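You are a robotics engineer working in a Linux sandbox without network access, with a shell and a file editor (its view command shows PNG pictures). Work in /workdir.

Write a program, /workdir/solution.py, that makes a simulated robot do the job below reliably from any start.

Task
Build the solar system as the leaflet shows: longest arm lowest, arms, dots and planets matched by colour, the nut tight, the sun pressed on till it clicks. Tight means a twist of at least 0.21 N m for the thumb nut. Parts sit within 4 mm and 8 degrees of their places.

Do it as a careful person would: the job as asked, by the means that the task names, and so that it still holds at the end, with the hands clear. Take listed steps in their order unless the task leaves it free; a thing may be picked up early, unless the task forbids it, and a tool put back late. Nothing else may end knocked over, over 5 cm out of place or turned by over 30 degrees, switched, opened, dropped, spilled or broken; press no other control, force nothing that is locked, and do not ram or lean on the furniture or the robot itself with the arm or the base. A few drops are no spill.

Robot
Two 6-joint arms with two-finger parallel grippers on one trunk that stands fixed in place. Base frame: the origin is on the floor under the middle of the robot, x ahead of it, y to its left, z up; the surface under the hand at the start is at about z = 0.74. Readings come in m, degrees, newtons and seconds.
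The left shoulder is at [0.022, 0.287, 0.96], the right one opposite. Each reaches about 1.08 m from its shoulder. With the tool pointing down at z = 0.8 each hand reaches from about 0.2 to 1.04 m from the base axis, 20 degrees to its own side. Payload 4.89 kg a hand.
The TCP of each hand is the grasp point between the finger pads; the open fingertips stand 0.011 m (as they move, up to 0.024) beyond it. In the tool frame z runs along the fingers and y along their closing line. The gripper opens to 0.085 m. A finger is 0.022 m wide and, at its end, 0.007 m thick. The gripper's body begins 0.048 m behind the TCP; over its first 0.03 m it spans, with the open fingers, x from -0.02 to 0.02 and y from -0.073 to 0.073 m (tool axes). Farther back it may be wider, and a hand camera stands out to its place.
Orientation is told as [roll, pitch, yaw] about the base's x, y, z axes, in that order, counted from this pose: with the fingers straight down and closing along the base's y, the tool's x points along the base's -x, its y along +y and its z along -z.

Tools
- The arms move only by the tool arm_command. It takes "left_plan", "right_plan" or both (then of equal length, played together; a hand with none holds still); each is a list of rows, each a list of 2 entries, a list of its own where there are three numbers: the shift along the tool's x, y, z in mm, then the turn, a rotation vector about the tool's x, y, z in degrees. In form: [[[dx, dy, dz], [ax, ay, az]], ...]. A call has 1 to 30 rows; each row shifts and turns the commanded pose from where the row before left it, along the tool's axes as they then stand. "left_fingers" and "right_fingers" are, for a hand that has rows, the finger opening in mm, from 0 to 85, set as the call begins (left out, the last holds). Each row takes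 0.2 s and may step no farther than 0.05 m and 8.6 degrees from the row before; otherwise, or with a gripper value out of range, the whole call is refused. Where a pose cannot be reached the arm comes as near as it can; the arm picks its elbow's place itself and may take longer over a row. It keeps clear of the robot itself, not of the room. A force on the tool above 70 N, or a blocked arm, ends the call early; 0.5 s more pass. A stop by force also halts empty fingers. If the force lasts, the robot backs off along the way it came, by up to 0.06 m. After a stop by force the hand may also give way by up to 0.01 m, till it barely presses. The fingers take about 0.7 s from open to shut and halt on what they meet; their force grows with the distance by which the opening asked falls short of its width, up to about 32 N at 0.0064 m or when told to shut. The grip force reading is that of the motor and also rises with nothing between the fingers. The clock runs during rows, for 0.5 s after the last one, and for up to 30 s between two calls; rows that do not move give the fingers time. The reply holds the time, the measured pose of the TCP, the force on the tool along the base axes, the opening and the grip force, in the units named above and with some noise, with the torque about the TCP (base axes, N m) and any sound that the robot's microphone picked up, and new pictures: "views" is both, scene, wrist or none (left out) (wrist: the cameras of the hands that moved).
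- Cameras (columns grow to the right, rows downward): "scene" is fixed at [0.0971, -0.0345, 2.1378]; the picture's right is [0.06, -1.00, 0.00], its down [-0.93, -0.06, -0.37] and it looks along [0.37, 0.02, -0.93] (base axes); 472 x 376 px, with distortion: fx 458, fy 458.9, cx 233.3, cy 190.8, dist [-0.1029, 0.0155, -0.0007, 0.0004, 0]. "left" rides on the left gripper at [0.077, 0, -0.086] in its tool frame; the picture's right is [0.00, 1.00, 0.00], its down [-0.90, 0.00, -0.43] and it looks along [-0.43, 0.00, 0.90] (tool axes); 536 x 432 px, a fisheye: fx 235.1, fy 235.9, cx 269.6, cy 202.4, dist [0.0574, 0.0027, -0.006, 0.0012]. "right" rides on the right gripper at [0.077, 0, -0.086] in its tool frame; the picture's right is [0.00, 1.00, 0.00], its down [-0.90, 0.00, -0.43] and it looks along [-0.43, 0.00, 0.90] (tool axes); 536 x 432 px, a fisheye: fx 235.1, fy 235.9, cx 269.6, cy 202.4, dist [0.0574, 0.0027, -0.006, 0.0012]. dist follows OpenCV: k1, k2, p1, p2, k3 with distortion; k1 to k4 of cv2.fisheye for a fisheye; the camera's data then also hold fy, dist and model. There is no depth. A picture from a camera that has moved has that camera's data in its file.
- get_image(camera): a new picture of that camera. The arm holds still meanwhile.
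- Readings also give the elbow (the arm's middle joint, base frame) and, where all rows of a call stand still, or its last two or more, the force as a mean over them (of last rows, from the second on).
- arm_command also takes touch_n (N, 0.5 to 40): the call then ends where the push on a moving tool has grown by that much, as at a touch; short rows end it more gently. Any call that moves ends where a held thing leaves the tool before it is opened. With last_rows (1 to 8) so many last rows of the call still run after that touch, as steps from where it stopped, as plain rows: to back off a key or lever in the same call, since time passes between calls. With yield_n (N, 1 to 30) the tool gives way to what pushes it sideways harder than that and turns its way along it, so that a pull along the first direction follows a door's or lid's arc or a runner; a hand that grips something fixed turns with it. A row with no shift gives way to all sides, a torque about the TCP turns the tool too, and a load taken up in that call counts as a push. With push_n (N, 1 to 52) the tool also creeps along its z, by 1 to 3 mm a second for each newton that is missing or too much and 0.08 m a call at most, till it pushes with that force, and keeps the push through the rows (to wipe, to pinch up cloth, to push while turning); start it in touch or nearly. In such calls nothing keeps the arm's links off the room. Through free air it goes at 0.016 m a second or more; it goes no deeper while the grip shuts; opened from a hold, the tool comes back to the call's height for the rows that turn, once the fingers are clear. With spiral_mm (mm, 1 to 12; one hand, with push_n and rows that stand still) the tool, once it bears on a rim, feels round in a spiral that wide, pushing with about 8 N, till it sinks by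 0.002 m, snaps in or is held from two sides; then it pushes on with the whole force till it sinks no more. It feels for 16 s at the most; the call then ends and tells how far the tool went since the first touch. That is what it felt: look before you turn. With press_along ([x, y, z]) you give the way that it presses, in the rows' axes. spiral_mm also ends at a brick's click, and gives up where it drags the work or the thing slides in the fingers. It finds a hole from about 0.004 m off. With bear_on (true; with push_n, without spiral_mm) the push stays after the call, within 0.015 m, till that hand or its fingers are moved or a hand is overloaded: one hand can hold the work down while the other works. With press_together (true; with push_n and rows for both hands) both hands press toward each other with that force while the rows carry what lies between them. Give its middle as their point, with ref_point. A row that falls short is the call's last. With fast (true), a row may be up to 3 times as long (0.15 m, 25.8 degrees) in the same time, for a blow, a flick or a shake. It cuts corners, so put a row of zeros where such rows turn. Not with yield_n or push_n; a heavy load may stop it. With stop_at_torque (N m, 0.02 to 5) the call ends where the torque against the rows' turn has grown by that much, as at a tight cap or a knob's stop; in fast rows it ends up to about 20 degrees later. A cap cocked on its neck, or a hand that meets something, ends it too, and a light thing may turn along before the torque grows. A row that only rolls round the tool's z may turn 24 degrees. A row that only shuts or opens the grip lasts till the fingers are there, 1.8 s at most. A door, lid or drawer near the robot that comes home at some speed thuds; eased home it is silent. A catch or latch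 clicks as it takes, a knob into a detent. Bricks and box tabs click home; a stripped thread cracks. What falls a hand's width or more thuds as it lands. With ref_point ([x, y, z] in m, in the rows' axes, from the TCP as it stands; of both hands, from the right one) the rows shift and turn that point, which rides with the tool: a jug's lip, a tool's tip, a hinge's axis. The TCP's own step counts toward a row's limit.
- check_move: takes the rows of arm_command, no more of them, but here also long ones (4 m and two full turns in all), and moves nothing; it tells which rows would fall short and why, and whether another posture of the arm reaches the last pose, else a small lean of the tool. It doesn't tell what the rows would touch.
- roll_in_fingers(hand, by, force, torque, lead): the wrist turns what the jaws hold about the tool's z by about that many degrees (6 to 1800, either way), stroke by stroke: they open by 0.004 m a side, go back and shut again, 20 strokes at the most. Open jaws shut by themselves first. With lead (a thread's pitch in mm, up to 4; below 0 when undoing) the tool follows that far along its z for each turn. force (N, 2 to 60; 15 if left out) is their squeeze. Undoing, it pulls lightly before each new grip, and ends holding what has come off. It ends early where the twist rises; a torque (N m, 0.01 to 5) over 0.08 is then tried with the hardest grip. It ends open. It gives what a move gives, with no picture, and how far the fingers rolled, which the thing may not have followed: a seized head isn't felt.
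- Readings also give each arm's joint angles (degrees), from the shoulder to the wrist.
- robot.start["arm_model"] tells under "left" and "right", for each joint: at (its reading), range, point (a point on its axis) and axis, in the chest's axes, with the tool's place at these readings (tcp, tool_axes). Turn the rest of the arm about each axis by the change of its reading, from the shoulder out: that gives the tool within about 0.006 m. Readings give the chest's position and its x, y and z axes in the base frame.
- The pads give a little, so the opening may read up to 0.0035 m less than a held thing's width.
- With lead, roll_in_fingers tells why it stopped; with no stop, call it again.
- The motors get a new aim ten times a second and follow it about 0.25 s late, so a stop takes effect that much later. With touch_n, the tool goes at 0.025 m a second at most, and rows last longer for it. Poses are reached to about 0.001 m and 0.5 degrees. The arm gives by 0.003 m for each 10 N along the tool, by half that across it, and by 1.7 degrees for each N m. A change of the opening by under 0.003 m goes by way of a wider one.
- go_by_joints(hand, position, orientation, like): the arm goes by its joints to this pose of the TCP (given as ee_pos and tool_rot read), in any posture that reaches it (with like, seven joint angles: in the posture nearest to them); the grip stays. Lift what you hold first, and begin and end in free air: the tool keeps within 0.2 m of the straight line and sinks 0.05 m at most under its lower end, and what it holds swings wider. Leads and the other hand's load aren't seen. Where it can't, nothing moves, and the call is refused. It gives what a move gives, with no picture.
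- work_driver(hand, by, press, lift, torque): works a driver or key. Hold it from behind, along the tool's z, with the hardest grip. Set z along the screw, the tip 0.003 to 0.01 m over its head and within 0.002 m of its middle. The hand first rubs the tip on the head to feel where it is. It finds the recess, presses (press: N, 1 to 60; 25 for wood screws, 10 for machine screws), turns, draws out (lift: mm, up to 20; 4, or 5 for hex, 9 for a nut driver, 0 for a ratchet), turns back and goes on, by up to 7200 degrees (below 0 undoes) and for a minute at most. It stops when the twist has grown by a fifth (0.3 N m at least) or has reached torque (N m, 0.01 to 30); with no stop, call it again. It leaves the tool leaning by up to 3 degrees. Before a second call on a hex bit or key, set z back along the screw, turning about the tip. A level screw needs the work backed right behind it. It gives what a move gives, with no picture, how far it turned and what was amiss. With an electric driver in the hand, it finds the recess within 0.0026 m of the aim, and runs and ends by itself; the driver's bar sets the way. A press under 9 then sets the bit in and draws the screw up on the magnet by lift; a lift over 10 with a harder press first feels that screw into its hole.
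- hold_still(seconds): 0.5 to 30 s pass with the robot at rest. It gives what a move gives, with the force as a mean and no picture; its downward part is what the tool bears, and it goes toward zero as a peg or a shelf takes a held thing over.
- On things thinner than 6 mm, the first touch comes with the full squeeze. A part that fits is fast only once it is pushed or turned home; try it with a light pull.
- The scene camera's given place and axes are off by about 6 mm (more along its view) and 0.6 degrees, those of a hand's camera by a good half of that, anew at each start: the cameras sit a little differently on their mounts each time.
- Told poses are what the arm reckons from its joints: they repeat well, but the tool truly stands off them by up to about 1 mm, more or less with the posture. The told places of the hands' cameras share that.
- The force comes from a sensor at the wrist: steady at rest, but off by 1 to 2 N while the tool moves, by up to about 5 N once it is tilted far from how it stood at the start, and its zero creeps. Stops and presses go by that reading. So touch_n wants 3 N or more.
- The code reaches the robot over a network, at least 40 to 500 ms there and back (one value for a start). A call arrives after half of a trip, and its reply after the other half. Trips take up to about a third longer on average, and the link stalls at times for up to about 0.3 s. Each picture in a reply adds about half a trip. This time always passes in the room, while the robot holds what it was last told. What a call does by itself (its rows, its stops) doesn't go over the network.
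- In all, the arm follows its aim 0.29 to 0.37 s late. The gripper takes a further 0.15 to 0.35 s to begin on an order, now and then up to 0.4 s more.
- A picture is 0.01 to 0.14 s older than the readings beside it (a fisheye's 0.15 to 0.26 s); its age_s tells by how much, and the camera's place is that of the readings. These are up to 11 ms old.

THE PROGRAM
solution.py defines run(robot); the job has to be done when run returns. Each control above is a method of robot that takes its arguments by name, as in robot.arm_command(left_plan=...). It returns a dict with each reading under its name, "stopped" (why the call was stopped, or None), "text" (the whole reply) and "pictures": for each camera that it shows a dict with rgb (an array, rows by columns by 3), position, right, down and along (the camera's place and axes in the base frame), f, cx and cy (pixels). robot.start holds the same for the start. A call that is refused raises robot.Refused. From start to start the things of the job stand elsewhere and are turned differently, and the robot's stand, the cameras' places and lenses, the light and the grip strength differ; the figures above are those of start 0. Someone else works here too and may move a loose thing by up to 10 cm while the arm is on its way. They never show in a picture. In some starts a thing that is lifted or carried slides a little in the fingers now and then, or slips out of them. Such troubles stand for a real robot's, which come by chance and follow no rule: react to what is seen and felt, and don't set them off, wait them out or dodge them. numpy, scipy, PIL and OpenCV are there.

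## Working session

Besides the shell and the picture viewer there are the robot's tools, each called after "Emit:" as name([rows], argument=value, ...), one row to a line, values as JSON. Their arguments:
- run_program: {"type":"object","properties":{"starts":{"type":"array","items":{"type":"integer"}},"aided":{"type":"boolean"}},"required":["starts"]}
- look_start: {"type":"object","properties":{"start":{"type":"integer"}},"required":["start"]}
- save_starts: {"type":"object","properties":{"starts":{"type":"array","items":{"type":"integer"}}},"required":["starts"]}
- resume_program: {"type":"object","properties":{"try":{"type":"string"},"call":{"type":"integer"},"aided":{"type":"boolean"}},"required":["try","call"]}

Start 0 reads:
time_s: 0.0
left_ee_pos: [0.5415, 0.1445, 1.0366]
left_tool_rot: [0.0, 0.0, 0.1]
left_wrist_force: [0.0, 0.0, 0.0]
left_ft_torque: [0.0, 0.0, 0.0]
left_width: 0.0853
left_gripper_force: 0.0
left_joint angles: [15.8, 8.1, 0.0, 97.0, 105.1, 90.0, 15.8]
left_elbow: [0.116, 0.3968, 1.3809]
right_ee_pos: [0.6295, -0.272, 1.0185]
right_tool_rot: [0.0, 0.0, 0.1]
right_wrist_force: [0.0, 0.0, 0.0]
right_ft_torque: [0.0, 0.0, 0.0]
right_width: 0.0853
right_gripper_force: 0.0
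right_joint angles: [1.4, 13.3, 0.0, 93.5, 106.8, 90.0, 1.3]
right_elbow: [0.1568, -0.4111, 1.3741]
chest position: [0.0001, 0.0, 0.96]
chest axes: [[1.0, 0.0, 0.0], [0.0, 1.0, 0.0], [0.0, 0.0, 1.0]]
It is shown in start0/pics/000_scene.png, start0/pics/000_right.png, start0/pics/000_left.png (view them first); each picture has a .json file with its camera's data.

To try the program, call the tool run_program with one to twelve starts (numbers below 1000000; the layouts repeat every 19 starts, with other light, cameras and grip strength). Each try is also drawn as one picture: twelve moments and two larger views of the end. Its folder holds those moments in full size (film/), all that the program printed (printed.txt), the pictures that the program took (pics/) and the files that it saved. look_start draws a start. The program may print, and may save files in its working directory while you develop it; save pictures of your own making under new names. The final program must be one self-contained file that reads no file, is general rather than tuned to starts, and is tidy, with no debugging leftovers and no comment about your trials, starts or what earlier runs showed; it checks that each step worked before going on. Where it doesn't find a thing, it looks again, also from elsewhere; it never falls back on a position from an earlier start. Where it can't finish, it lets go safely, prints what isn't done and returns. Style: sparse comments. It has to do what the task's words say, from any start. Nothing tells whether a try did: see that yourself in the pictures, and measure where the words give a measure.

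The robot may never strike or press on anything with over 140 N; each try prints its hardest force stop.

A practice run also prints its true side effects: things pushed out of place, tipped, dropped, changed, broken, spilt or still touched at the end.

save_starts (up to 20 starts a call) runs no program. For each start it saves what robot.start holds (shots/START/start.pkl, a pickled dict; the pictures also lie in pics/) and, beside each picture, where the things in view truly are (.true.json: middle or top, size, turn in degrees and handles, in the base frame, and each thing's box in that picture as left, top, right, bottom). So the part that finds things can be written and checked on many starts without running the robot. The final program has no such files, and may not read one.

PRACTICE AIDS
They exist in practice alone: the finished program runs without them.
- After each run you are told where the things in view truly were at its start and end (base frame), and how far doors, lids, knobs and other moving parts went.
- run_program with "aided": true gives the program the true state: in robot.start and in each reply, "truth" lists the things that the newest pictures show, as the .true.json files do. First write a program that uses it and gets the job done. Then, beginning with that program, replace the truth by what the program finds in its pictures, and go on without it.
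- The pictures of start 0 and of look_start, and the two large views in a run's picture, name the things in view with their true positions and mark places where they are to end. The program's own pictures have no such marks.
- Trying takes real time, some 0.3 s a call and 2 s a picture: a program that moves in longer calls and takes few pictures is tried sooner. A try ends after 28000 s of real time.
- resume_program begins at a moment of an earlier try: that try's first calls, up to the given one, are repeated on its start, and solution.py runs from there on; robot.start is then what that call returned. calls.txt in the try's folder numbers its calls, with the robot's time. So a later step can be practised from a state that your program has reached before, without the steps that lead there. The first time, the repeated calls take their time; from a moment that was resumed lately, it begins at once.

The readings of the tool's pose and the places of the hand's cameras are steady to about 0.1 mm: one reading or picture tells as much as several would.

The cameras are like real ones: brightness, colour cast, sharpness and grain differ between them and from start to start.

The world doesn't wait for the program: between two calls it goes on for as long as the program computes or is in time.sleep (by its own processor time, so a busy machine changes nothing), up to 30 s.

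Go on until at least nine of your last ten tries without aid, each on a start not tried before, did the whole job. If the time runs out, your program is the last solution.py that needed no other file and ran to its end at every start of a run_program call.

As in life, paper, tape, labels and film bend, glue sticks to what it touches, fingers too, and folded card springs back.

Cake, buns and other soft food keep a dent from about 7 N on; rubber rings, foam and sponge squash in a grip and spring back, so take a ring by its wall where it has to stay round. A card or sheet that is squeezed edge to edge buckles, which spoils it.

```bash
cd /workdir && ls -laR . | head -50 && cat start0/pics/*.json; nproc; free -g; python3 -c "import cv2, scipy, numpy; print(cv2.__version__, scipy.__version__, numpy.__version__)"
```

```text
.:
total 16
drwxr-xr-x  4 agent agent 4096 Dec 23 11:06 .
drwxr-xr-x 22 root  root  4096 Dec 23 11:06 ..
drwxr-xr-x  2 agent agent 4096 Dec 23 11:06 pics
drwxr-xr-x  3 agent agent 4096 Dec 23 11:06 start0

./pics:
total 8
drwxr-xr-x 2 agent agent 4096 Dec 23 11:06 .
drwxr-xr-x 4 agent agent 4096 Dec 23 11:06 ..

./start0:
total 12
drwxr-xr-x 3 agent agent 4096 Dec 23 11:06 .
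drwxr-xr-x 4 agent agent 4096 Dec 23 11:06 ..
drwxr-xr-x 2 agent agent 4096 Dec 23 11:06 pics

./start0/pics:
total 960
drwxr-xr-x 2 agent agent   4096 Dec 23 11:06 .
drwxr-xr-x 3 agent agent   4096 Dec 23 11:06 ..
-rw-r--r-- 1 agent agent    267 Jan  1  1970 000_left.json
-rw-r--r-- 1 agent agent 373867 Jan  1  1970 000_left.png
-rw-r--r-- 1 agent agent    272 Jan  1  1970 000_right.json
-rw-r--r-- 1 agent agent 323680 Jan  1  1970 000_right.png
-rw-r--r-- 1 agent agent    278 Jan  1  1970 000_scene.json
-rw-r--r-- 1 agent agent 254036 Jan  1  1970 000_scene.png
{"position": [0.4646, 0.1451, 1.1225], "right": [-0.0013, 1.0, 0.0], "down": [0.9026, 0.0012, 0.4305], "along": [0.4305, 0.0006, -0.9026], "f": 235.1, "cx": 269.6, "cy": 202.4, "fy": 235.9, "dist": [0.0574, 0.0027, -0.006, 0.0012], "model": "fisheye", "age_s": 0.191}{"position": [0.5526, -0.2723, 1.1056], "right": [-0.0017, 1.0, -0.0004], "down": [0.9022, 0.0018, 0.4313], "along": [0.4313, 0.0004, -0.9022], "f": 235.1, "cx": 269.6, "cy": 202.4, "fy": 235.9, "dist": [0.0574, 0.0027, -0.006, 0.0012], "model": "fisheye", "age_s": 0.243}{"position": [0.0971, -0.0345, 2.1378], "right": [0.0602, -0.9982, 0.0], "down": [-0.9254, -0.0558, -0.3748], "along": [0.3741, 0.0225, -0.9271], "f": 458.0, "cx": 233.3, "cy": 190.8, "fy": 458.9, "dist": [-0.1029, 0.0155, -0.0007, 0.0004, 0], "model": "radial", "age_s": 0.024}2
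               total        used        free      shared  buff/cache   available
Mem:               3           0           3           0           0           3
Swap:              0           0           0
4.12.0 1.16.1 2.3.5
```

View /workdir/start0/pics/000_scene.png

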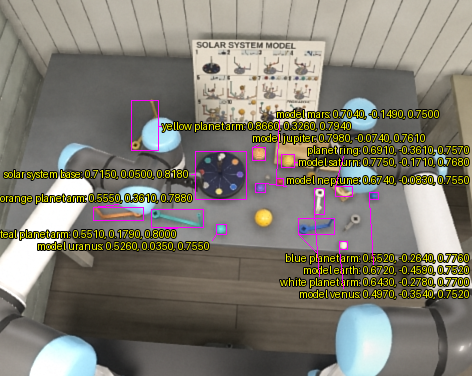

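View /workdir/start0/pics/000_right.png

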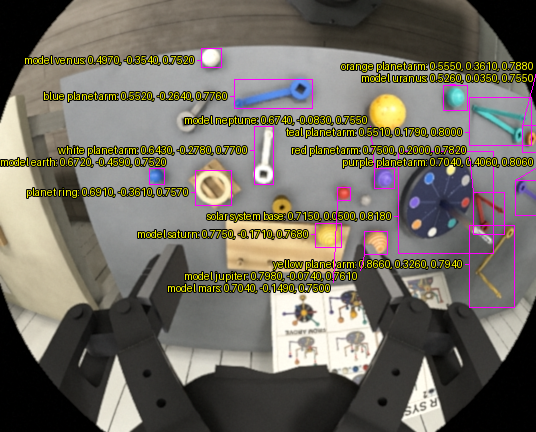

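View /workdir/start0/pics/000_left.png

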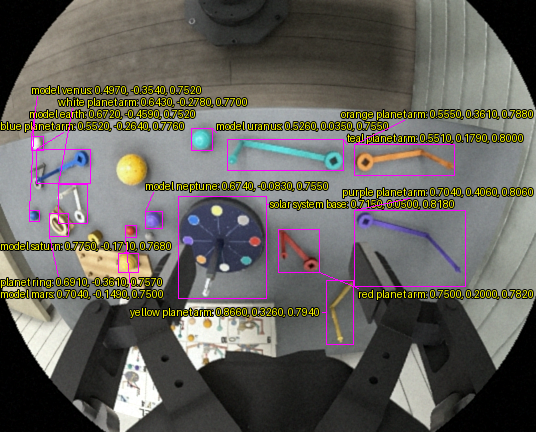

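Emit:
save_starts(starts=[0,1,2,3,4,5,6,7,8,9,10,11,12,13,14,15,16,17,18,19])

```text
shots/0: start.pkl, pics/000_scene.true.json, pics/000_right.true.json, pics/000_left.true.json
shots/1: start.pkl, pics/000_scene.true.json, pics/000_right.true.json, pics/000_left.true.json
shots/2: start.pkl, pics/000_scene.true.json, pics/000_right.true.json, pics/000_left.true.json
shots/3: start.pkl, pics/000_scene.true.json, pics/000_right.true.json, pics/000_left.true.json
shots/4: start.pkl, pics/000_scene.true.json, pics/000_right.true.json, pics/000_left.true.json
shots/5: start.pkl, pics/000_scene.true.json, pics/000_right.true.json, pics/000_left.true.json
shots/6: start.pkl, pics/000_scene.true.json, pics/000_right.true.json, pics/000_left.true.json
shots/7: start.pkl, pics/000_scene.true.json, pics/000_right.true.json, pics/000_left.true.json
shots/8: start.pkl, pics/000_scene.true.json, pics/000_right.true.json, pics/000_left.true.json
shots/9: start.pkl, pics/000_scene.true.json, pics/000_right.true.json, pics/000_left.true.json
shots/10: start.pkl, pics/000_scene.true.json, pics/000_right.true.json, pics/000_left.true.json
shots/11: start.pkl, pics/000_scene.true.json, pics/000_right.true.json, pics/000_left.true.json
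shots/12: start.pkl, pics/000_scene.true.json, pics/000_right.true.json, pics/000_left.true.json
shots/13: start.pkl, pics/000_scene.true.json, pics/000_right.true.json, pics/000_left.true.json
shots/14: start.pkl, pics/000_scene.true.json, pics/000_right.true.json, pics/000_left.true.json
shots/15: start.pkl, pics/000_scene.true.json, pics/000_right.true.json, pics/000_left.true.json
shots/16: start.pkl, pics/000_scene.true.json, pics/000_right.true.json, pics/000_left.true.json
shots/17: start.pkl, pics/000_scene.true.json, pics/000_right.true.json, pics/000_left.true.json
shots/18: start.pkl, pics/000_scene.true.json, pics/000_right.true.json, pics/000_left.true.json
shots/19: start.pkl, pics/000_scene.true.json, pics/000_right.true.json, pics/000_left.true.json
```

Emit:
look_start(start=1)

```text
time_s: 0.0
left_ee_pos: [0.5605, 0.0069, 1.0822]
left_tool_rot: [0.0, 0.0, 0.1]
left_wrist_force: [0.0, 0.0, 0.0]
left_ft_torque: [0.0, 0.0, 0.0]
left_width: 0.0851
left_gripper_force: 0.1
left_joint angles: [27.6, 19.9, 0.0, 75.3, 95.2, 90.0, 27.7]
left_elbow: [0.185, 0.3469, 1.3601]
right_ee_pos: [0.611, -0.5158, 1.051]
right_tool_rot: [0.0, 0.0, 0.0]
right_wrist_force: [0.0, 0.0, 0.0]
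right_ft_torque: [0.0, 0.0, 0.0]
right_width: 0.0851
right_gripper_force: 0.0
right_joint angles: [-23.8, 8.2, 0.0, 94.7, 102.9, 90.0, -23.8]
right_elbow: [0.118, -0.438, 1.3809]
chest position: [-0.0001, 0.0001, 0.96]
chest axes: [[1.0, 0.0004, 0.0], [-0.0004, 1.0, 0.0], [0.0, 0.0, 1.0]]
pictures: runs/002_start1/pics/000_scene.png, runs/002_start1/pics/000_right.png, runs/002_start1/pics/000_left.png
```

```bash
cd /workdir && ls shots/0/pics; cat shots/0/pics/000_scene.true.json; echo; cat shots/0/pics/000_right.true.json; echo; python3 -c "
import pickle
d=pickle.load(open('shots/0/start.pkl','rb'))
for k,v in d.items():
    if k!='pictures': print(k,repr(v))
for k,v in d['pictures'].items(): print(k,{a:(b if a!='rgb' else b.shape) for a,b in v.items()})
"
```

```text
000_left.json
000_left.png
000_left.true.json
000_right.json
000_right.png
000_right.true.json
000_scene.json
000_scene.png
000_scene.true.json
{"time_s": 0.0, "things": [{"name": "solar system base", "centre": [0.715, 0.05, 0.818], "size": [0.168, 0.168, 0.157], "yaw": -90.0, "tilt": 0, "foot_top_z": [0.74, 0.897], "box": [195, 151, 246, 199]}, {"name": "purple planet arm", "centre": [0.704, 0.406, 0.806], "size": [0.193, 0.03, 0.132], "yaw": 75.0, "tilt": 0, "foot_top_z": [0.74, 0.872]}, {"name": "model neptune", "centre": [0.674, -0.083, 0.755], "size": [0.031, 0.031, 0.03], "yaw": -90.0, "tilt": 0, "foot_top_z": [0.74, 0.77], "box": [255, 183, 265, 192]}, {"name": "teal planet arm", "centre": [0.551, 0.179, 0.8], "size": [0.175, 0.03, 0.12], "yaw": -101.0, "tilt": 0, "foot_top_z": [0.74, 0.86], "box": [151, 209, 203, 227]}, {"name": "model uranus", "centre": [0.526, 0.035, 0.755], "size": [0.032, 0.032, 0.031], "yaw": -155.0, "tilt": 0, "foot_top_z": [0.74, 0.771], "box": [216, 224, 226, 234]}, {"name":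 "yellow planet arm", "centre": [0.866, 0.326, 0.794], "size": [0.157, 0.03, 0.108], "yaw": -24.0, "tilt": 0, "foot_top_z": [0.74, 0.848], "box": [131, 100, 158, 150]}, {"name": "model saturn", "centre": [0.775, -0.171, 0.768], "size": [0.045, 0.045, 0.036], "yaw": -72.0, "tilt": 0, "foot_top_z": [0.75, 0.786], "box": [281, 154, 294, 167]}, {"name": "planet ring", "centre": [0.691, -0.361, 0.757], "size": [0.058, 0.058, 0.004], "yaw": -54.0, "tilt": 0, "foot_top_z": [0.755, 0.759], "box": [335, 186, 352, 196]}, {"name": "orange planet arm", "centre": [0.555, 0.361, 0.788], "size": [0.139, 0.03, 0.096], "yaw": 101.0, "tilt": 0, "foot_top_z": [0.74, 0.836], "box": [93, 207, 143, 220]}, {"name": "model jupiter", "centre": [0.798, -0.074, 0.761], "size": [0.044, 0.044, 0.042], "yaw": 98.0, "tilt": 0, "foot_top_z": [0.74, 0.782], "box": [252, 147, 265, 160]}, {"name": "red planet arm", "centre": [0.75, 0.2, 0.782], "size": [0.121, 0.03, 0.084], "yaw": -141.0, "tilt": 0, "foot_top_z": [0.74, 0.824]}, {"name": "model mars", "centre": [0.704, -0.149, 0.75], "size": [0.022, 0.022, 0.02], "yaw": -49.0, "tilt": 0, "foot_top_z": [0.74, 0.76], "box": [276, 178, 283, 185]}, {"name": "blue planet arm", "centre": [0.552, -0.264, 0.776], "size": [0.105, 0.03, 0.071], "yaw": -77.0, "tilt": 0, "foot_top_z": [0.74, 0.811], "box": [298, 218, 334, 234]}, {"name": "model earth", "centre": [0.672, -0.459, 0.752], "size": [0.026, 0.026, 0.024], "yaw": 130.0, "tilt": 0, "foot_top_z": [0.74, 0.764], "box": [369, 192, 378, 199]}, {"name": "white planet arm", "centre": [0.643, -0.278, 0.77], "size": [0.089, 0.03, 0.059], "yaw": 173.0, "tilt": 0, "foot_top_z": [0.74, 0.799], "box": [314, 188, 324, 214]}, {"name": "model venus", "centre": [0.497, -0.354, 0.752], "size": [0.025, 0.025, 0.023], "yaw": -34.0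, "tilt": 0, "foot_top_z": [0.74, 0.763], "box": [339, 241, 347, 249]}]}
{"time_s": 0.0, "things": [{"name": "solar system base", "centre": [0.715, 0.05, 0.818], "size": [0.168, 0.168, 0.157], "yaw": -90.0, "tilt": 0, "foot_top_z": [0.74, 0.897], "box": [398, 151, 493, 253]}, {"name": "purple planet arm", "centre": [0.704, 0.406, 0.806], "size": [0.193, 0.03, 0.132], "yaw": 75.0, "tilt": 0, "foot_top_z": [0.74, 0.872], "box": [515, 180, 555, 215]}, {"name": "model neptune", "centre": [0.674, -0.083, 0.755], "size": [0.031, 0.031, 0.03], "yaw": -90.0, "tilt": 0, "foot_top_z": [0.74, 0.77], "box": [374, 168, 394, 188]}, {"name": "teal planet arm", "centre": [0.551, 0.179, 0.8], "size": [0.175, 0.03, 0.12], "yaw": -101.0, "tilt": 0, "foot_top_z": [0.74, 0.86], "box": [469, 97, 531, 145]}, {"name": "model uranus", "centre": [0.526, 0.035, 0.755], "size": [0.032, 0.032, 0.031], "yaw": -155.0, "tilt": 0, "foot_top_z": [0.74, 0.771], "box": [443, 85, 467, 110]}, {"name": "yellow planet arm", "centre": [0.866, 0.326, 0.794], "size": [0.157, 0.03, 0.108], "yaw": -24.0, "tilt": 0, "foot_top_z": [0.74, 0.848], "box": [469, 225, 514, 307]}, {"name": "model saturn", "centre": [0.775, -0.171, 0.768], "size": [0.045, 0.045, 0.036], "yaw": -72.0, "tilt": 0, "foot_top_z": [0.75, 0.786], "box": [315, 223, 341, 247]}, {"name": "planet ring", "centre": [0.691, -0.361, 0.757], "size": [0.058, 0.058, 0.004], "yaw": -54.0, "tilt": 0, "foot_top_z": [0.755, 0.759], "box": [195, 170, 231, 205]}, {"name": "orange planet arm", "centre": [0.555, 0.361, 0.788], "size": [0.139, 0.03, 0.096], "yaw": 101.0, "tilt": 0, "foot_top_z": [0.74, 0.836], "box": [522, 125, 552, 152]}, {"name": "model jupiter", "centre": [0.798, -0.074, 0.761], "size": [0.044, 0.044, 0.042], "yaw": 98.0, "tilt": 0, "foot_top_z":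 [0.74, 0.782], "box": [364, 231, 387, 254]}, {"name": "red planet arm", "centre": [0.75, 0.2, 0.782], "size": [0.121, 0.03, 0.084], "yaw": -141.0, "tilt": 0, "foot_top_z": [0.74, 0.824], "box": [473, 192, 504, 234]}, {"name": "model mars", "centre": [0.704, -0.149, 0.75], "size": [0.022, 0.022, 0.02], "yaw": -49.0, "tilt": 0, "foot_top_z": [0.74, 0.76], "box": [337, 187, 350, 200]}, {"name": "blue planet arm", "centre": [0.552, -0.264, 0.776], "size": [0.105, 0.03, 0.071], "yaw": -77.0, "tilt": 0, "foot_top_z": [0.74, 0.811], "box": [234, 79, 312, 108]}, {"name": "model earth", "centre": [0.672, -0.459, 0.752], "size": [0.026, 0.026, 0.024], "yaw": 130.0, "tilt": 0, "foot_top_z": [0.74, 0.764], "box": [149, 168, 164, 184]}, {"name": "white planet arm", "centre": [0.643, -0.278, 0.77], "size": [0.089, 0.03, 0.059], "yaw": 173.0, "tilt": 0, "foot_top_z": [0.74, 0.799], "box": [254, 126, 273, 184]}, {"name": "model venus", "centre": [0.497, -0.354, 0.752], "size": [0.025, 0.025, 0.023], "yaw": -34.0, "tilt": 0, "foot_top_z": [0.74, 0.763], "box": [201, 48, 221, 67]}]}
stopped None
text 'time_s: 0.0\nleft_ee_pos: [0.5415, 0.1445, 1.0366]\nleft_tool_rot: [0.0, 0.0, 0.1]\nleft_wrist_force: [0.0, 0.0, 0.0]\nleft_ft_torque: [0.0, 0.0, 0.0]\nleft_width: 0.0853\nleft_gripper_force: 0.0\nleft_joint angles: [15.8, 8.1, 0.0, 97.0, 105.1, 90.0, 15.8]\nleft_elbow: [0.116, 0.3968, 1.3809]\nright_ee_pos: [0.6295, -0.272, 1.0185]\nright_tool_rot: [0.0, 0.0, 0.1]\nright_wrist_force: [0.0, 0.0, 0.0]\nright_ft_torque: [0.0, 0.0, 0.0]\nright_width: 0.0853\nright_gripper_force: 0.0\nright_joint angles: [1.4, 13.3, 0.0, 93.5, 106.8, 90.0, 1.3]\nright_elbow: [0.1568, -0.4111, 1.3741]\nchest position: [0.0001, 0.0, 0.96]\nchest axes: [[1.0, 0.0, 0.0], [0.0, 1.0, 0.0], [0.0, 0.0, 1.0]]'
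time_s 0.0
left_ee_pos [0.5415, 0.1445, 1.0366]
left_tool_rot [0.0, 0.0, 0.1]
left_wrist_force [0.0, 0.0, 0.0]
left_ft_torque [0.0, 0.0, 0.0]
left_width 0.0853
left_gripper_force 0.0
left_joint angles [15.8, 8.1, 0.0, 97.0, 105.1, 90.0, 15.8]
left_elbow [0.116, 0.3968, 1.3809]
right_ee_pos [0.6295, -0.272, 1.0185]
right_tool_rot [0.0, 0.0, 0.1]
right_wrist_force [0.0, 0.0, 0.0]
right_ft_torque [0.0, 0.0, 0.0]
right_width 0.0853
right_gripper_force 0.0
right_joint angles [1.4, 13.3, 0.0, 93.5, 106.8, 90.0, 1.3]
right_elbow [0.1568, -0.4111, 1.3741]
chest position [0.0001, 0.0, 0.96]
chest axes [[1.0, 0.0, 0.0], [0.0, 1.0, 0.0], [0.0, 0.0, 1.0]]
arm_model {'left': {'at': [15.79, 8.12, 0.0, 96.96, 105.07, 89.99, 15.84], 'range': [[-170.0, 170.0], [-95.0, 112.0], [0.0, 0.0], [2.0, 164.0], [-66.0, 273.0], [-170.0, 170.0], [-175.0, 175.0]], 'point': [[0.06, 0.42, 0.0], [0.0225, 0.2872, 0.0], [0.0225, 0.2872, 0.0], [0.1159, 0.3969, 0.4207], [0.4801, 0.294, 0.3187], [0.4456, 0.1718, 0.3187], [0.5418, 0.1445, 0.2187]], 'axis': [[0.0, 0.0, -1.0], [0.272, 0.9623, 0.0], [0.0, 0.0, 0.0], [0.272, 0.9623, 0.0], [-0.272, -0.9623, 0.0], [0.9623, -0.272, -0.0002], [0.0003, 0.0001, 1.0]], 'slides': [False, False, False, False, False, False, False], 'tcp': [0.5417, 0.1445, 0.0767], 'tool_axes': [[-1.0, -0.0009, 0.0003], [-0.0009, 1.0, -0.0001], [-0.0003, -0.0001, -1.0]]}, 'right': {'at': [1.38, 13.26, 0.0, 93.53, 106.83, 90.01, 1.31], 'range': [[-170.0, 170.0], [-95.0, 112.0], [0.0, 0.0], [2.0, 164.0], [-66.0, 273.0], [-170.0, 170.0], [-175.0, 175.0]], 'point': [[0.06, -0.42, 0.0], [0.0567, -0.282, 0.0], [0.0567, -0.282, 0.0], [0.1573, -0.4106, 0.4137], [0.5325, -0.4016, 0.3005], [0.5294, -0.2746, 0.3005], [0.6294, -0.2722, 0.2005]], 'axis': [[0.0, 0.0, 1.0], [-0.0242, 0.9997, 0.0], [0.0, 0.0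, 0.0], [-0.0242, 0.9997, 0.0], [0.0242, -0.9997, 0.0], [-0.9997, -0.0242, -0.0007], [0.0007, -0.0002, -1.0]], 'slides': [False, False, False, False, False, False, False], 'tcp': [0.6295, -0.2722, 0.0585], 'tool_axes': [[-1.0, -0.0014, -0.0007], [-0.0013, 1.0, -0.0002], [0.0007, -0.0002, -1.0]]}}
scene {'position': array([ 0.0971, -0.0345,  2.1378]), 'right': array([ 0.0602, -0.9982,  0.    ]), 'down': array([-0.9254, -0.0558, -0.3748]), 'along': array([ 0.3741,  0.0225, -0.9271]), 'f': 458.0, 'cx': 233.3, 'cy': 190.8, 'fy': 458.9, 'dist': array([-0.1029,  0.0155, -0.0007,  0.0004,  0.    ]), 'model': 'radial', 'age_s': 0.024, 'rgb': (376, 472, 3)}
right {'position': array([ 0.5526, -0.2723,  1.1056]), 'right': array([-1.7e-03,  1.0e+00, -4.0e-04]), 'down': array([0.9022, 0.0018, 0.4313]), 'along': array([ 4.313e-01,  4.000e-04, -9.022e-01]), 'f': 235.1, 'cx': 269.6, 'cy': 202.4, 'fy': 235.9, 'dist': array([ 0.0574,  0.0027, -0.006 ,  0.0012]), 'model': 'fisheye', 'age_s': 0.243, 'rgb': (432, 536, 3)}
left {'position': array([0.4646, 0.1451, 1.1225]), 'right': array([-0.0013,  1.    ,  0.    ]), 'down': array([0.9026, 0.0012, 0.4305]), 'along': array([ 4.305e-01,  6.000e-04, -9.026e-01]), 'f': 235.1, 'cx': 269.6, 'cy': 202.4, 'fy': 235.9, 'dist': array([ 0.0574,  0.0027, -0.006 ,  0.0012]), 'model': 'fisheye', 'age_s': 0.191, 'rgb': (432, 536, 3)}
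```

View /workdir/runs/002_start1/pics/000_scene.png

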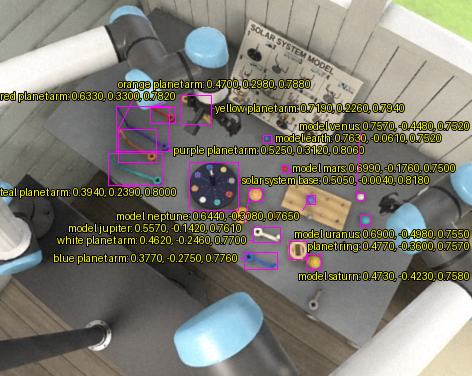

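```bash
cd /workdir && mkdir -p tmp && cat > tmp/m.py <<'E'
import pickle,cv2,numpy as np
for cam in ['scene','left','right']:
  for g in range(4):
    ims=[]
    for s in range(g*6,min(20,g*6+6)):
        d=pickle.load(open(f'shots/{s}/start.pkl','rb'))
        im=d['pictures'][cam]['rgb'][...,::-1].copy()
        cv2.putText(im,str(s),(5,20),0,0.7,(0,255,255),2)
        ims.append(im)
    while len(ims)<6: ims.append(ims[0]*0)
    cv2.imwrite(f'tmp/{cam}{g}.png',np.vstack([np.hstack(ims[:3]),np.hstack(ims[3:])]))
E
python3 tmp/m.py; python3 - <<'E'
import json,glob
names={}
for s in range(20):
    T={}
    for c in ['scene','left','right']:
        for t in json.load(open(f'/workdir/shots/{s}/pics/000_{c}.true.json'))['things']:
            T[t['name']]=t
    for n,t in T.items(): names.setdefault(n,[]).append((s,t))
import numpy as np
for n,l in names.items():
    c=np.array([t['centre'] for s,t in l]); sz=np.array([t['size'] for s,t in l])
    print(n,len(l),c.min(0),c.max(0),sz.min(0),sz.max(0),set(t['tilt'] for s,t in l),set(tuple(t['foot_top_z']) for s,t in l), set(k for s,t in l for k in t)-{'name','centre','size','yaw','tilt','foot_top_z','box'})
E
```

```text
solar system base 20 [ 0.505 -0.056  0.818] [0.801 0.214 0.818] [0.168 0.168 0.157] [0.168 0.168 0.157] {0} {(0.74, 0.897)} set()
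purple planet arm 20 [0.503 0.273 0.806] [0.726 0.49  0.806] [0.193 0.03  0.132] [0.193 0.03  0.132] {0} {(0.74, 0.872)} set()
model neptune 20 [ 0.491 -0.469  0.755] [ 0.974 -0.008  0.765] [0.031 0.031 0.03 ] [0.031 0.031 0.03 ] {0, 133, 149} {(0.743, 0.787), (0.74, 0.77), (0.729, 0.781), (0.75, 0.78)} set()
teal planet arm 20 [0.373 0.149 0.8  ] [0.618 0.464 0.8  ] [0.175 0.03  0.12 ] [0.175 0.03  0.12 ] {0} {(0.74, 0.86)} set()
model uranus 20 [ 0.494 -0.555  0.755] [0.914 0.106 0.765] [0.032 0.032 0.031] [0.032 0.032 0.031] {0, 149} {(0.74, 0.771), (0.75, 0.781), (0.731, 0.78)} set()
yellow planet arm 20 [0.712 0.047 0.794] [0.921 0.413 0.794] [0.157 0.03  0.108] [0.157 0.03  0.108] {0} {(0.74, 0.848)} set()
model saturn 20 [ 0.473 -0.476  0.758] [ 0.929 -0.097  0.777] [0.045 0.045 0.036] [0.045 0.045 0.036] {0, 33, 43, 14} {(0.75, 0.786), (0.725, 0.792), (0.759, 0.795), (0.728, 0.79), (0.747, 0.797), (0.74, 0.776)} set()
planet ring 20 [ 0.477 -0.505  0.752] [ 0.763 -0.262  0.757] [0.058 0.058 0.004] [0.058 0.058 0.004] {0, 21} {(0.755, 0.759), (0.738, 0.766)} set()
orange planet arm 20 [0.439 0.135 0.788] [0.665 0.404 0.788] [0.139 0.03  0.096] [0.139 0.03  0.096] {0} {(0.74, 0.836)} set()
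model jupiter 20 [ 0.418 -0.55   0.761] [0.934 0.031 0.775] [0.044 0.044 0.042] [0.044 0.044 0.042] {0, 53, 149, 47} {(0.726, 0.797), (0.738, 0.813), (0.729, 0.794), (0.74, 0.782)} set()
red planet arm 20 [0.46  0.175 0.782] [0.85  0.436 0.782] [0.121 0.03  0.084] [0.121 0.03  0.084] {0} {(0.74, 0.824)} set()
model mars 20 [ 0.518 -0.442  0.75 ] [ 1.06  -0.068  0.769] [0.022 0.022 0.02 ] [0.022 0.022 0.02 ] {0, 73, 135} {(0.734, 0.767), (0.75, 0.77), (0.733, 0.767), (0.759, 0.779), (0.74, 0.76)} set()
blue planet arm 20 [ 0.367 -0.314  0.776] [ 0.626 -0.018  0.776] [0.105 0.03  0.071] [0.105 0.03  0.071] {0} {(0.74, 0.811)} set()
model earth 20 [ 0.433 -0.535  0.752] [0.929 0.083 0.762] [0.026 0.026 0.024] [0.026 0.026 0.024] {0} {(0.74, 0.764), (0.75, 0.774)} set()
white planet arm 20 [ 0.453 -0.299  0.77 ] [ 0.718 -0.063  0.77 ] [0.089 0.03  0.059] [0.089 0.03  0.059] {0} {(0.74, 0.799)} set()
model venus 20 [ 0.497 -0.538  0.752] [ 0.848 -0.037  0.762] [0.025 0.025 0.023] [0.025 0.025 0.023] {0, 164, 149, 119} {(0.75, 0.773), (0.736, 0.767), (0.733, 0.771), (0.74, 0.763)} set()
```

View /workdir/tmp/scene0.png

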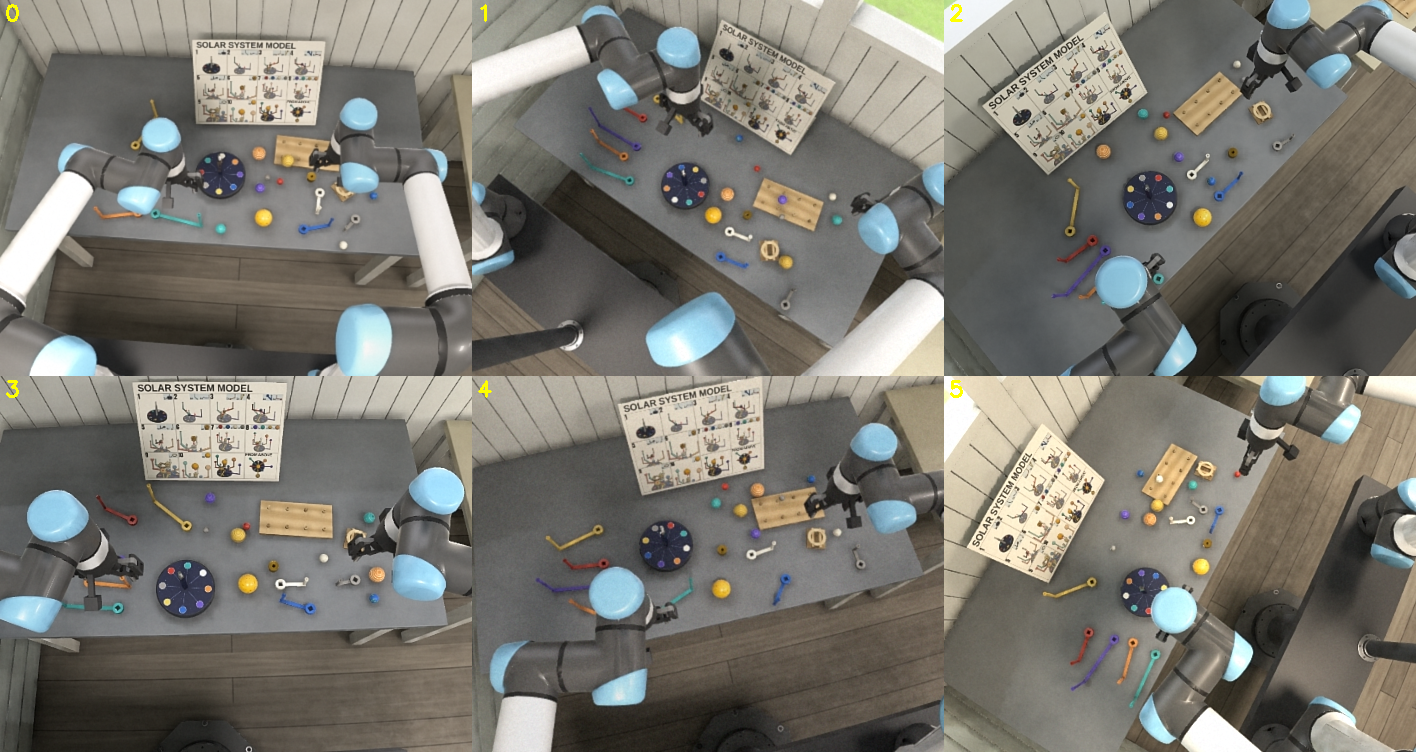

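View /workdir/tmp/scene1.png

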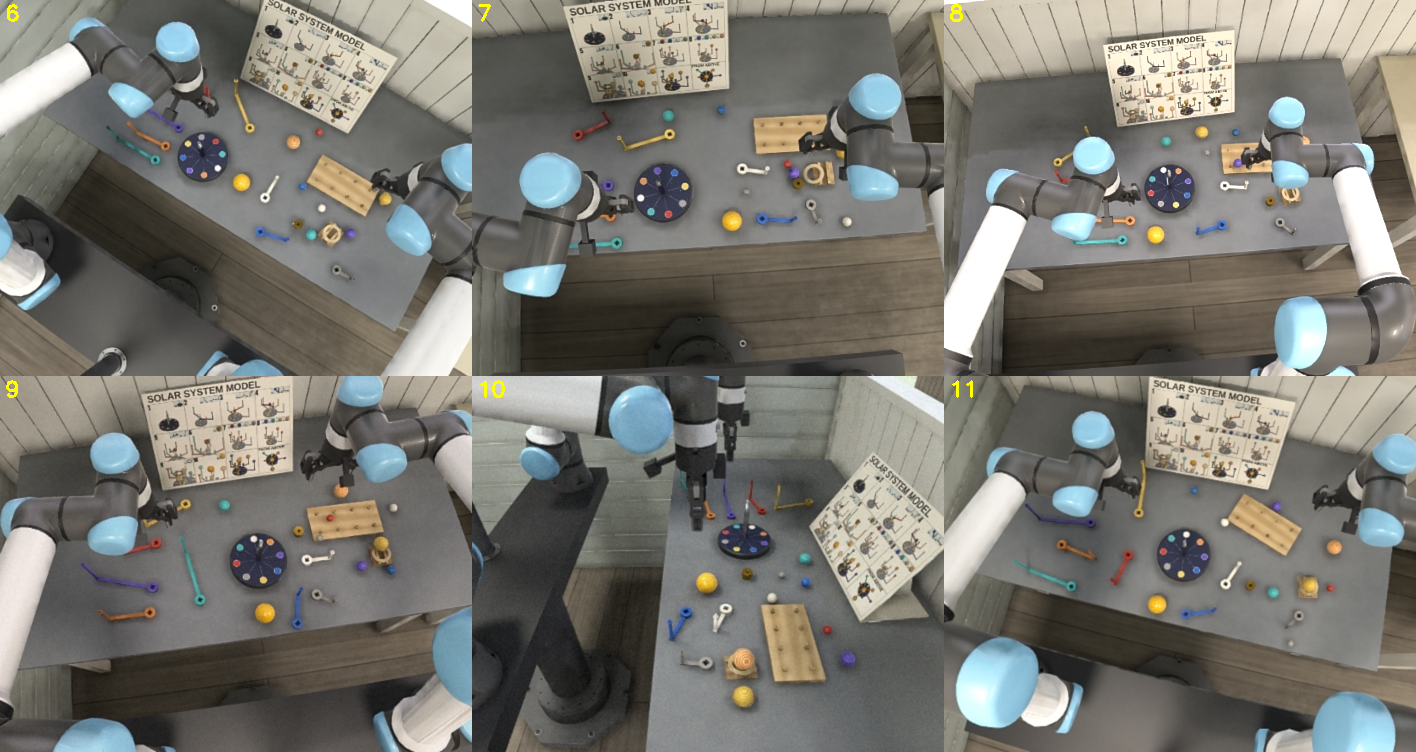

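View /workdir/tmp/scene2.png

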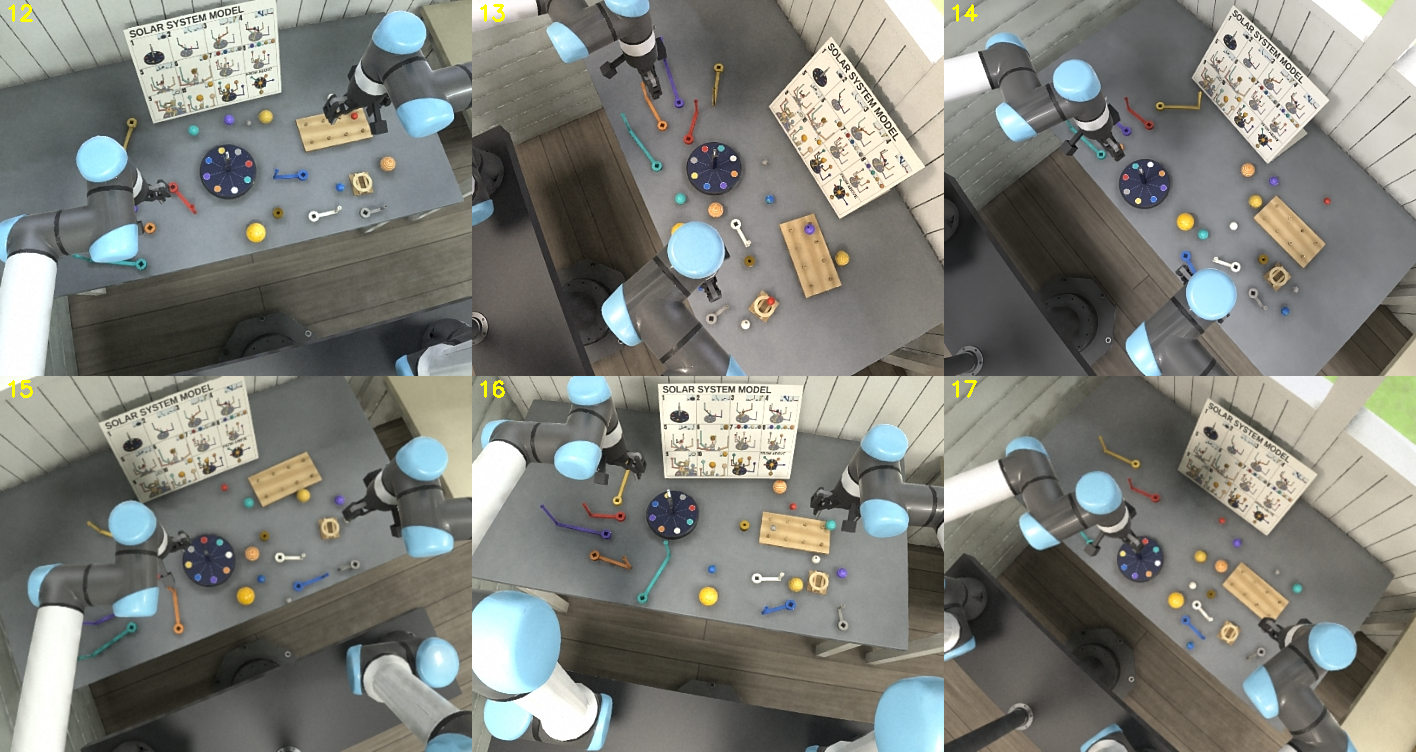

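```bash
cd /workdir && python3 - <<'E'
import json,glob,pickle
for s in range(20):
    T={}
    for c in ['scene','left','right']:
        for t in json.load(open(f'/workdir/shots/{s}/pics/000_{c}.true.json'))['things']:
            T[t['name']]=t
    d=pickle.load(open(f'shots/{s}/start.pkl','rb'))
    print(s,'base',T['solar system base']['centre'],T['solar system base']['yaw'],[(n,t['centre'],t['tilt']) for n,t in T.items() if t['tilt'] or (t['foot_top_z'][0]>0.741 and 'ring' not in n)])
    print('    ',d['left_ee_pos'],d['right_ee_pos'],[(k,v['rgb'].shape,v['f'],v['model']) for k,v in d['pictures'].items()], d['pictures']['scene']['position'])
E
```

```text
0 base [0.715, 0.05, 0.818] -90.0 [('model saturn', [0.775, -0.171, 0.768], 0)]
     [0.5415, 0.1445, 1.0366] [0.6295, -0.272, 1.0185] [('scene', (376, 472, 3), 458.0, 'radial'), ('right', (432, 536, 3), 235.1, 'fisheye'), ('left', (432, 536, 3), 235.1, 'fisheye')] [ 0.0971 -0.0345  2.1378]
1 base [0.505, -0.004, 0.818] 92.0 [('model neptune', [0.644, -0.308, 0.765], 0)]
     [0.5605, 0.0069, 1.0822] [0.611, -0.5158, 1.051] [('scene', (376, 472, 3), 336.6, 'radial'), ('right', (432, 536, 3), 235.1, 'fisheye'), ('left', (432, 536, 3), 235.1, 'fisheye')] [ 0.2223 -0.2821  1.858 ]
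2 base [0.697, 0.028, 0.818] 113.0 []
     [0.5206, 0.2077, 1.0254] [0.6661, -0.3604, 0.9941] [('scene', (376, 472, 3), 376.5, 'radial'), ('right', (432, 536, 3), 235.1, 'fisheye'), ('left', (432, 536, 3), 235.1, 'fisheye')] [0.4627 0.1461 1.8697]
3 base [0.61, 0.001, 0.818] -141.0 [('model uranus', [0.815, -0.555, 0.755], 149), ('model mars', [0.798, -0.181, 0.75], 135)]
     [0.5481, 0.1174, 1.0701] [0.5875, -0.4433, 1.044] [('scene', (376, 472, 3), 401.1, 'radial'), ('right', (432, 536, 3), 235.1, 'fisheye'), ('left', (432, 536, 3), 235.1, 'fisheye')] [ 0.2912 -0.1197  1.8478]
4 base [0.801, 0.13, 0.818] 156.0 []
     [0.5231, 0.2025, 1.0419] [0.7104, -0.2922, 0.9986] [('scene', (376, 472, 3), 376.4, 'radial'), ('right', (432, 536, 3), 235.1, 'fisheye'), ('left', (432, 536, 3), 235.1, 'fisheye')] [0.3704 0.1073 1.8476]
5 base [0.651, 0.182, 0.818] -50.0 [('model venus', [0.804, -0.194, 0.762], 0)]
     [0.5227, 0.2026, 1.0114] [0.5368, -0.255, 1.0456] [('scene', (376, 472, 3), 320.3, 'radial'), ('right', (432, 536, 3), 235.1, 'fisheye'), ('left', (432, 536, 3), 235.1, 'fisheye')] [0.5054 0.222  1.8409]
6 base [0.591, 0.117, 0.818] 171.0 [('model saturn', [0.782, -0.466, 0.759], 43)]
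     [0.6424, 0.1512, 1.0195] [0.6803, -0.3902, 1.0725] [('scene', (376, 472, 3), 355.1, 'radial'), ('right', (432, 536, 3), 235.1, 'fisheye'), ('left', (432, 536, 3), 235.1, 'fisheye')] [ 0.3694 -0.1472  1.8756]
7 base [0.64, 0.056, 0.818] 12.0 [('model neptune', [0.674, -0.322, 0.755], 133), ('planet ring', [0.669, -0.38, 0.752], 21)]
     [0.5399, 0.1502, 1.0858] [0.6595, -0.3418, 1.0242] [('scene', (376, 472, 3), 412.4, 'radial'), ('right', (432, 536, 3), 235.1, 'fisheye'), ('left', (432, 536, 3), 235.1, 'fisheye')] [ 0.4005 -0.0593  1.8993]
8 base [0.711, -0.056, 0.818] -76.0 [('model neptune', [0.778, -0.292, 0.765], 0)]
     [0.5522, 0.094, 1.0907] [0.6636, -0.3254, 1.0057] [('scene', (376, 472, 3), 458.0, 'radial'), ('right', (432, 536, 3), 235.1, 'fisheye'), ('left', (432, 536, 3), 235.1, 'fisheye')] [ 0.1629 -0.0412  2.1793]
9 base [0.552, -0.046, 0.818] -87.0 [('model saturn', [0.544, -0.41, 0.777], 0), ('model mars', [0.653, -0.282, 0.76], 0)]
     [0.5798, 0.2203, 1.0131] [0.6509, -0.22, 1.0192] [('scene', (376, 472, 3), 399.0, 'radial'), ('right', (432, 536, 3), 235.1, 'fisheye'), ('left', (432, 536, 3), 235.1, 'fisheye')] [0.1575 0.0728 1.8463]
10 base [0.676, 0.105, 0.818] -28.0 [('model jupiter', [0.625, -0.35, 0.775], 53)]
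     [0.626, 0.2288, 0.9864] [0.5314, -0.1778, 1.028] [('scene', (376, 472, 3), 355.6, 'radial'), ('right', (432, 536, 3), 235.1, 'fisheye'), ('left', (432, 536, 3), 235.1, 'fisheye')] [ 0.5379 -0.7887  1.4143]
11 base [0.545, 0.066, 0.818] -84.0 [('model saturn', [0.54, -0.335, 0.772], 14)]
     [0.6077, 0.2709, 0.9868] [0.6693, -0.2895, 1.0365] [('scene', (376, 472, 3), 378.2, 'radial'), ('right', (432, 536, 3), 235.1, 'fisheye'), ('left', (432, 536, 3), 235.1, 'fisheye')] [0.2387 0.0146 1.901 ]
12 base [0.681, 0.032, 0.818] 94.0 [('model mars', [0.767, -0.393, 0.76], 0)]
     [0.5702, 0.2561, 0.9873] [0.6443, -0.2503, 1.057] [('scene', (376, 472, 3), 384.4, 'radial'), ('right', (432, 536, 3), 235.1, 'fisheye'), ('left', (432, 536, 3), 235.1, 'fisheye')] [0.3111 0.1015 1.8259]
13 base [0.715, 0.15, 0.818] -90.0 [('model neptune', [0.883, -0.142, 0.765], 149), ('model saturn', [0.929, -0.257, 0.759], 33), ('model mars', [0.688, -0.271, 0.769], 0), ('model venus', [0.598, -0.297, 0.752], 149)]
     [0.62, 0.3403, 1.0277] [0.545, -0.129, 1.0555] [('scene', (376, 472, 3), 383.2, 'radial'), ('right', (432, 536, 3), 235.1, 'fisheye'), ('left', (432, 536, 3), 235.1, 'fisheye')] [ 0.5318 -0.2009  1.86  ]
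14 base [0.649, 0.088, 0.818] -58.0 [('model mars', [1.06, -0.355, 0.75], 73)]
     [0.6017, 0.1477, 1.035] [0.5363, -0.282, 1.02] [('scene', (376, 472, 3), 351.7, 'radial'), ('right', (432, 536, 3), 235.1, 'fisheye'), ('left', (432, 536, 3), 235.1, 'fisheye')] [ 0.4907 -0.2474  1.8475]
15 base [0.549, -0.003, 0.818] 172.0 []
     [0.5521, 0.0927, 1.0115] [0.4622, -0.3998, 1.0465] [('scene', (376, 472, 3), 363.2, 'radial'), ('right', (432, 536, 3), 235.1, 'fisheye'), ('left', (432, 536, 3), 235.1, 'fisheye')] [ 0.3245 -0.0062  1.8784]
16 base [0.69, 0.214, 0.818] 115.0 [('model uranus', [0.732, -0.286, 0.765], 0), ('model jupiter', [0.842, -0.113, 0.761], 149), ('model venus', [0.613, -0.25, 0.752], 164)]
     [0.6582, 0.3234, 1.0055] [0.6398, -0.2303, 0.991] [('scene', (376, 472, 3), 366.9, 'radial'), ('right', (432, 536, 3), 235.1, 'fisheye'), ('left', (432, 536, 3), 235.1, 'fisheye')] [0.1648 0.0195 1.7988]
17 base [0.57, 0.062, 0.818] -154.0 []
     [0.5563, 0.0671, 1.0701] [0.6101, -0.4108, 1.086] [('scene', (376, 472, 3), 327.7, 'radial'), ('right', (432, 536, 3), 235.1, 'fisheye'), ('left', (432, 536, 3), 235.1, 'fisheye')] [ 0.4663 -0.2022  1.8894]
18 base [0.546, -0.016, 0.818] 13.0 [('model saturn', [0.685, -0.257, 0.768], 0), ('model jupiter', [0.418, -0.298, 0.762], 47), ('model earth', [0.606, -0.305, 0.762], 0), ('model venus', [0.586, -0.44, 0.752], 119)]
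     [0.5921, 0.0529, 1.0468] [0.4995, -0.3228, 1.0145] [('scene', (376, 472, 3), 458.0, 'radial'), ('right', (432, 536, 3), 235.1, 'fisheye'), ('left', (432, 536, 3), 235.1, 'fisheye')] [ 0.1496 -1.3195  1.1763]
19 base [0.715, 0.05, 0.818] -90.0 [('model saturn', [0.775, -0.171, 0.768], 0)]
     [0.6549, 0.2761, 1.0753] [0.6432, -0.3372, 1.084] [('scene', (376, 472, 3), 382.7, 'radial'), ('right', (432, 536, 3), 235.1, 'fisheye'), ('left', (432, 536, 3), 235.1, 'fisheye')] [0.2507 0.0339 1.8232]
```

```bash
mkdir -p /workdir/dev && cd /workdir && cat > dev/lib0.py <<'E'
import math, pickle, time
import cv2
import numpy as np
from scipy.spatial.transform import Rotation as Rot

R0 = np.diag([-1.0, 1.0, -1.0])
CAM_P = np.array([0.077, 0, -0.086])
CAM_R = np.array([[0, 1, 0], [-0.9026, 0, -0.4305], [-0.4305, 0, 0.9026]]).T

def unit(v):
    v = np.asarray(v, float)
    return v / np.linalg.norm(v)

def rot(axis, deg):
    return Rot.from_rotvec(unit(axis) * math.radians(deg)).as_matrix()

def down(yaw=0, pitch=0, roll=0):
    return Rot.from_euler('xyz', [roll, pitch, yaw], degrees=True).as_matrix() @ R0

class Bot:
    def __init__(self, robot):
        self.robot = robot
        self.last = robot.start
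        self.n = 0
    def pose(self, h):
        r = self.last
        return np.array(r[h + '_ee_pos']), Rot.from_euler('xyz', r[h + '_tool_rot'], degrees=True).as_matrix() @ R0
    def rows(self, p0, Ra, p1, Rb, step=0.045, turn=8.0):
        rv = Rot.from_matrix(Ra.T @ Rb).as_rotvec(degrees=True)
        n = max(1, math.ceil(np.linalg.norm(p1 - p0) / step), math.ceil(np.linalg.norm(rv) / turn))
        out = []
        for i in range(n):
            R = Ra @ Rot.from_rotvec(rv * i / n, degrees=True).as_matrix()
            out.append([(R.T @ (p1 - p0) / n * 1000).tolist(), (rv / n).tolist()])
        return out
    def cmd(self, h, rows, fingers=None, **kw):
        a = {h + '_plan': rows}
        if fingers is not None:
            a[h + '_fingers'] = fingers
        self.last = self.robot.arm_command(**a, **kw)
        return self.last
    def move(self, h, p, R=None, fingers=None, step=0.045, turn=8.0, **kw):
        p0, Ra = self.pose(h)
        rows = self.rows(p0, Ra, np.array(p, float), Ra if R is None else R, step, turn)
        for i in range(0, len(rows), 30):
            r = self.cmd(h, rows[i:i + 30], fingers, **kw)
            if r['stopped']:
                print('stopped', r['stopped'])
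                break
        return r
    def show(self, h, tag=''):
        r = self.last
        print(tag, 't', r['time_s'], 'p', r[h + '_ee_pos'], 'r', r[h + '_tool_rot'], 'F', r[h + '_wrist_force'], 'T', r[h + '_ft_torque'], 'w', r[h + '_width'], 'g', r[h + '_gripper_force'], r['stopped'])
    def pic(self, cam, name):
        r = self.robot.get_image(camera=cam)
        pickle.dump(r, open(name + '.pkl', 'wb'))
        return r
    def look(self, h, target, R, dist):
        cam = np.array(target) - R @ CAM_R[:, 2] * dist
        return self.move(h, cam - R @ CAM_P, R)
E
python3 - <<'E'
import pickle,cv2,numpy as np
d=pickle.load(open('/workdir/shots/0/start.pkl','rb'))['pictures']['scene']
K=np.array([[d['f'],0,d['cx']],[0,d['fy'],d['cy']],[0,0,1]])
for px,z in [((195,124),.74),((318,126),.74),((193,40),.98),((324,41),.98),((283,176),.75),((311,176),.75),((263,217),.765),((355,219),.74),((267,178),.75)]:
    u=cv2.undistortPoints(np.array([[px]],float),K,d['dist'])[0,0]
    r=d['right']*u[0]+d['down']*u[1]+d['along']
    print(px,d['position']+r*(z-d['position'][2])/r[2])
E
cat dev/lib0.py > solution.py; cat >> solution.py <<'E'

def run(robot):
    b = Bot(robot)
    print([t['name'] for t in robot.start.get('truth',[])])
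    h='right'
    b.move('left',[0.45,0.45,1.1],down())
    k=0
    for y in (-0.2,-0.1,0.0,0.1):
        for x,z in ((1.07,0.90),(1.01,0.81)):
            R=down(0,-15)
            b.look(h,[x,y,z],R,0.23)
            b.show(h)
            r=b.pic(h,'leaf%d'%k);k+=1
    print(r['text'])
    print([t['name'] for t in r.get('truth',[])])
E
```

```text
(195, 124) [0.90481455 0.14873456 0.74      ]
(318, 126) [ 0.92341371 -0.2826303   0.74      ]
(193, 40) [1.07282122 0.15298637 0.98      ]
(324, 41) [ 1.0957346  -0.26453521  0.98      ]
(283, 176) [ 0.71973189 -0.16212025  0.75      ]
(311, 176) [ 0.72541806 -0.2552177   0.75      ]
(263, 217) [ 0.56765829 -0.10030588  0.765     ]
(355, 219) [ 0.58670154 -0.39955152  0.74      ]
(267, 178) [ 0.70929342 -0.10933495  0.75      ]
```

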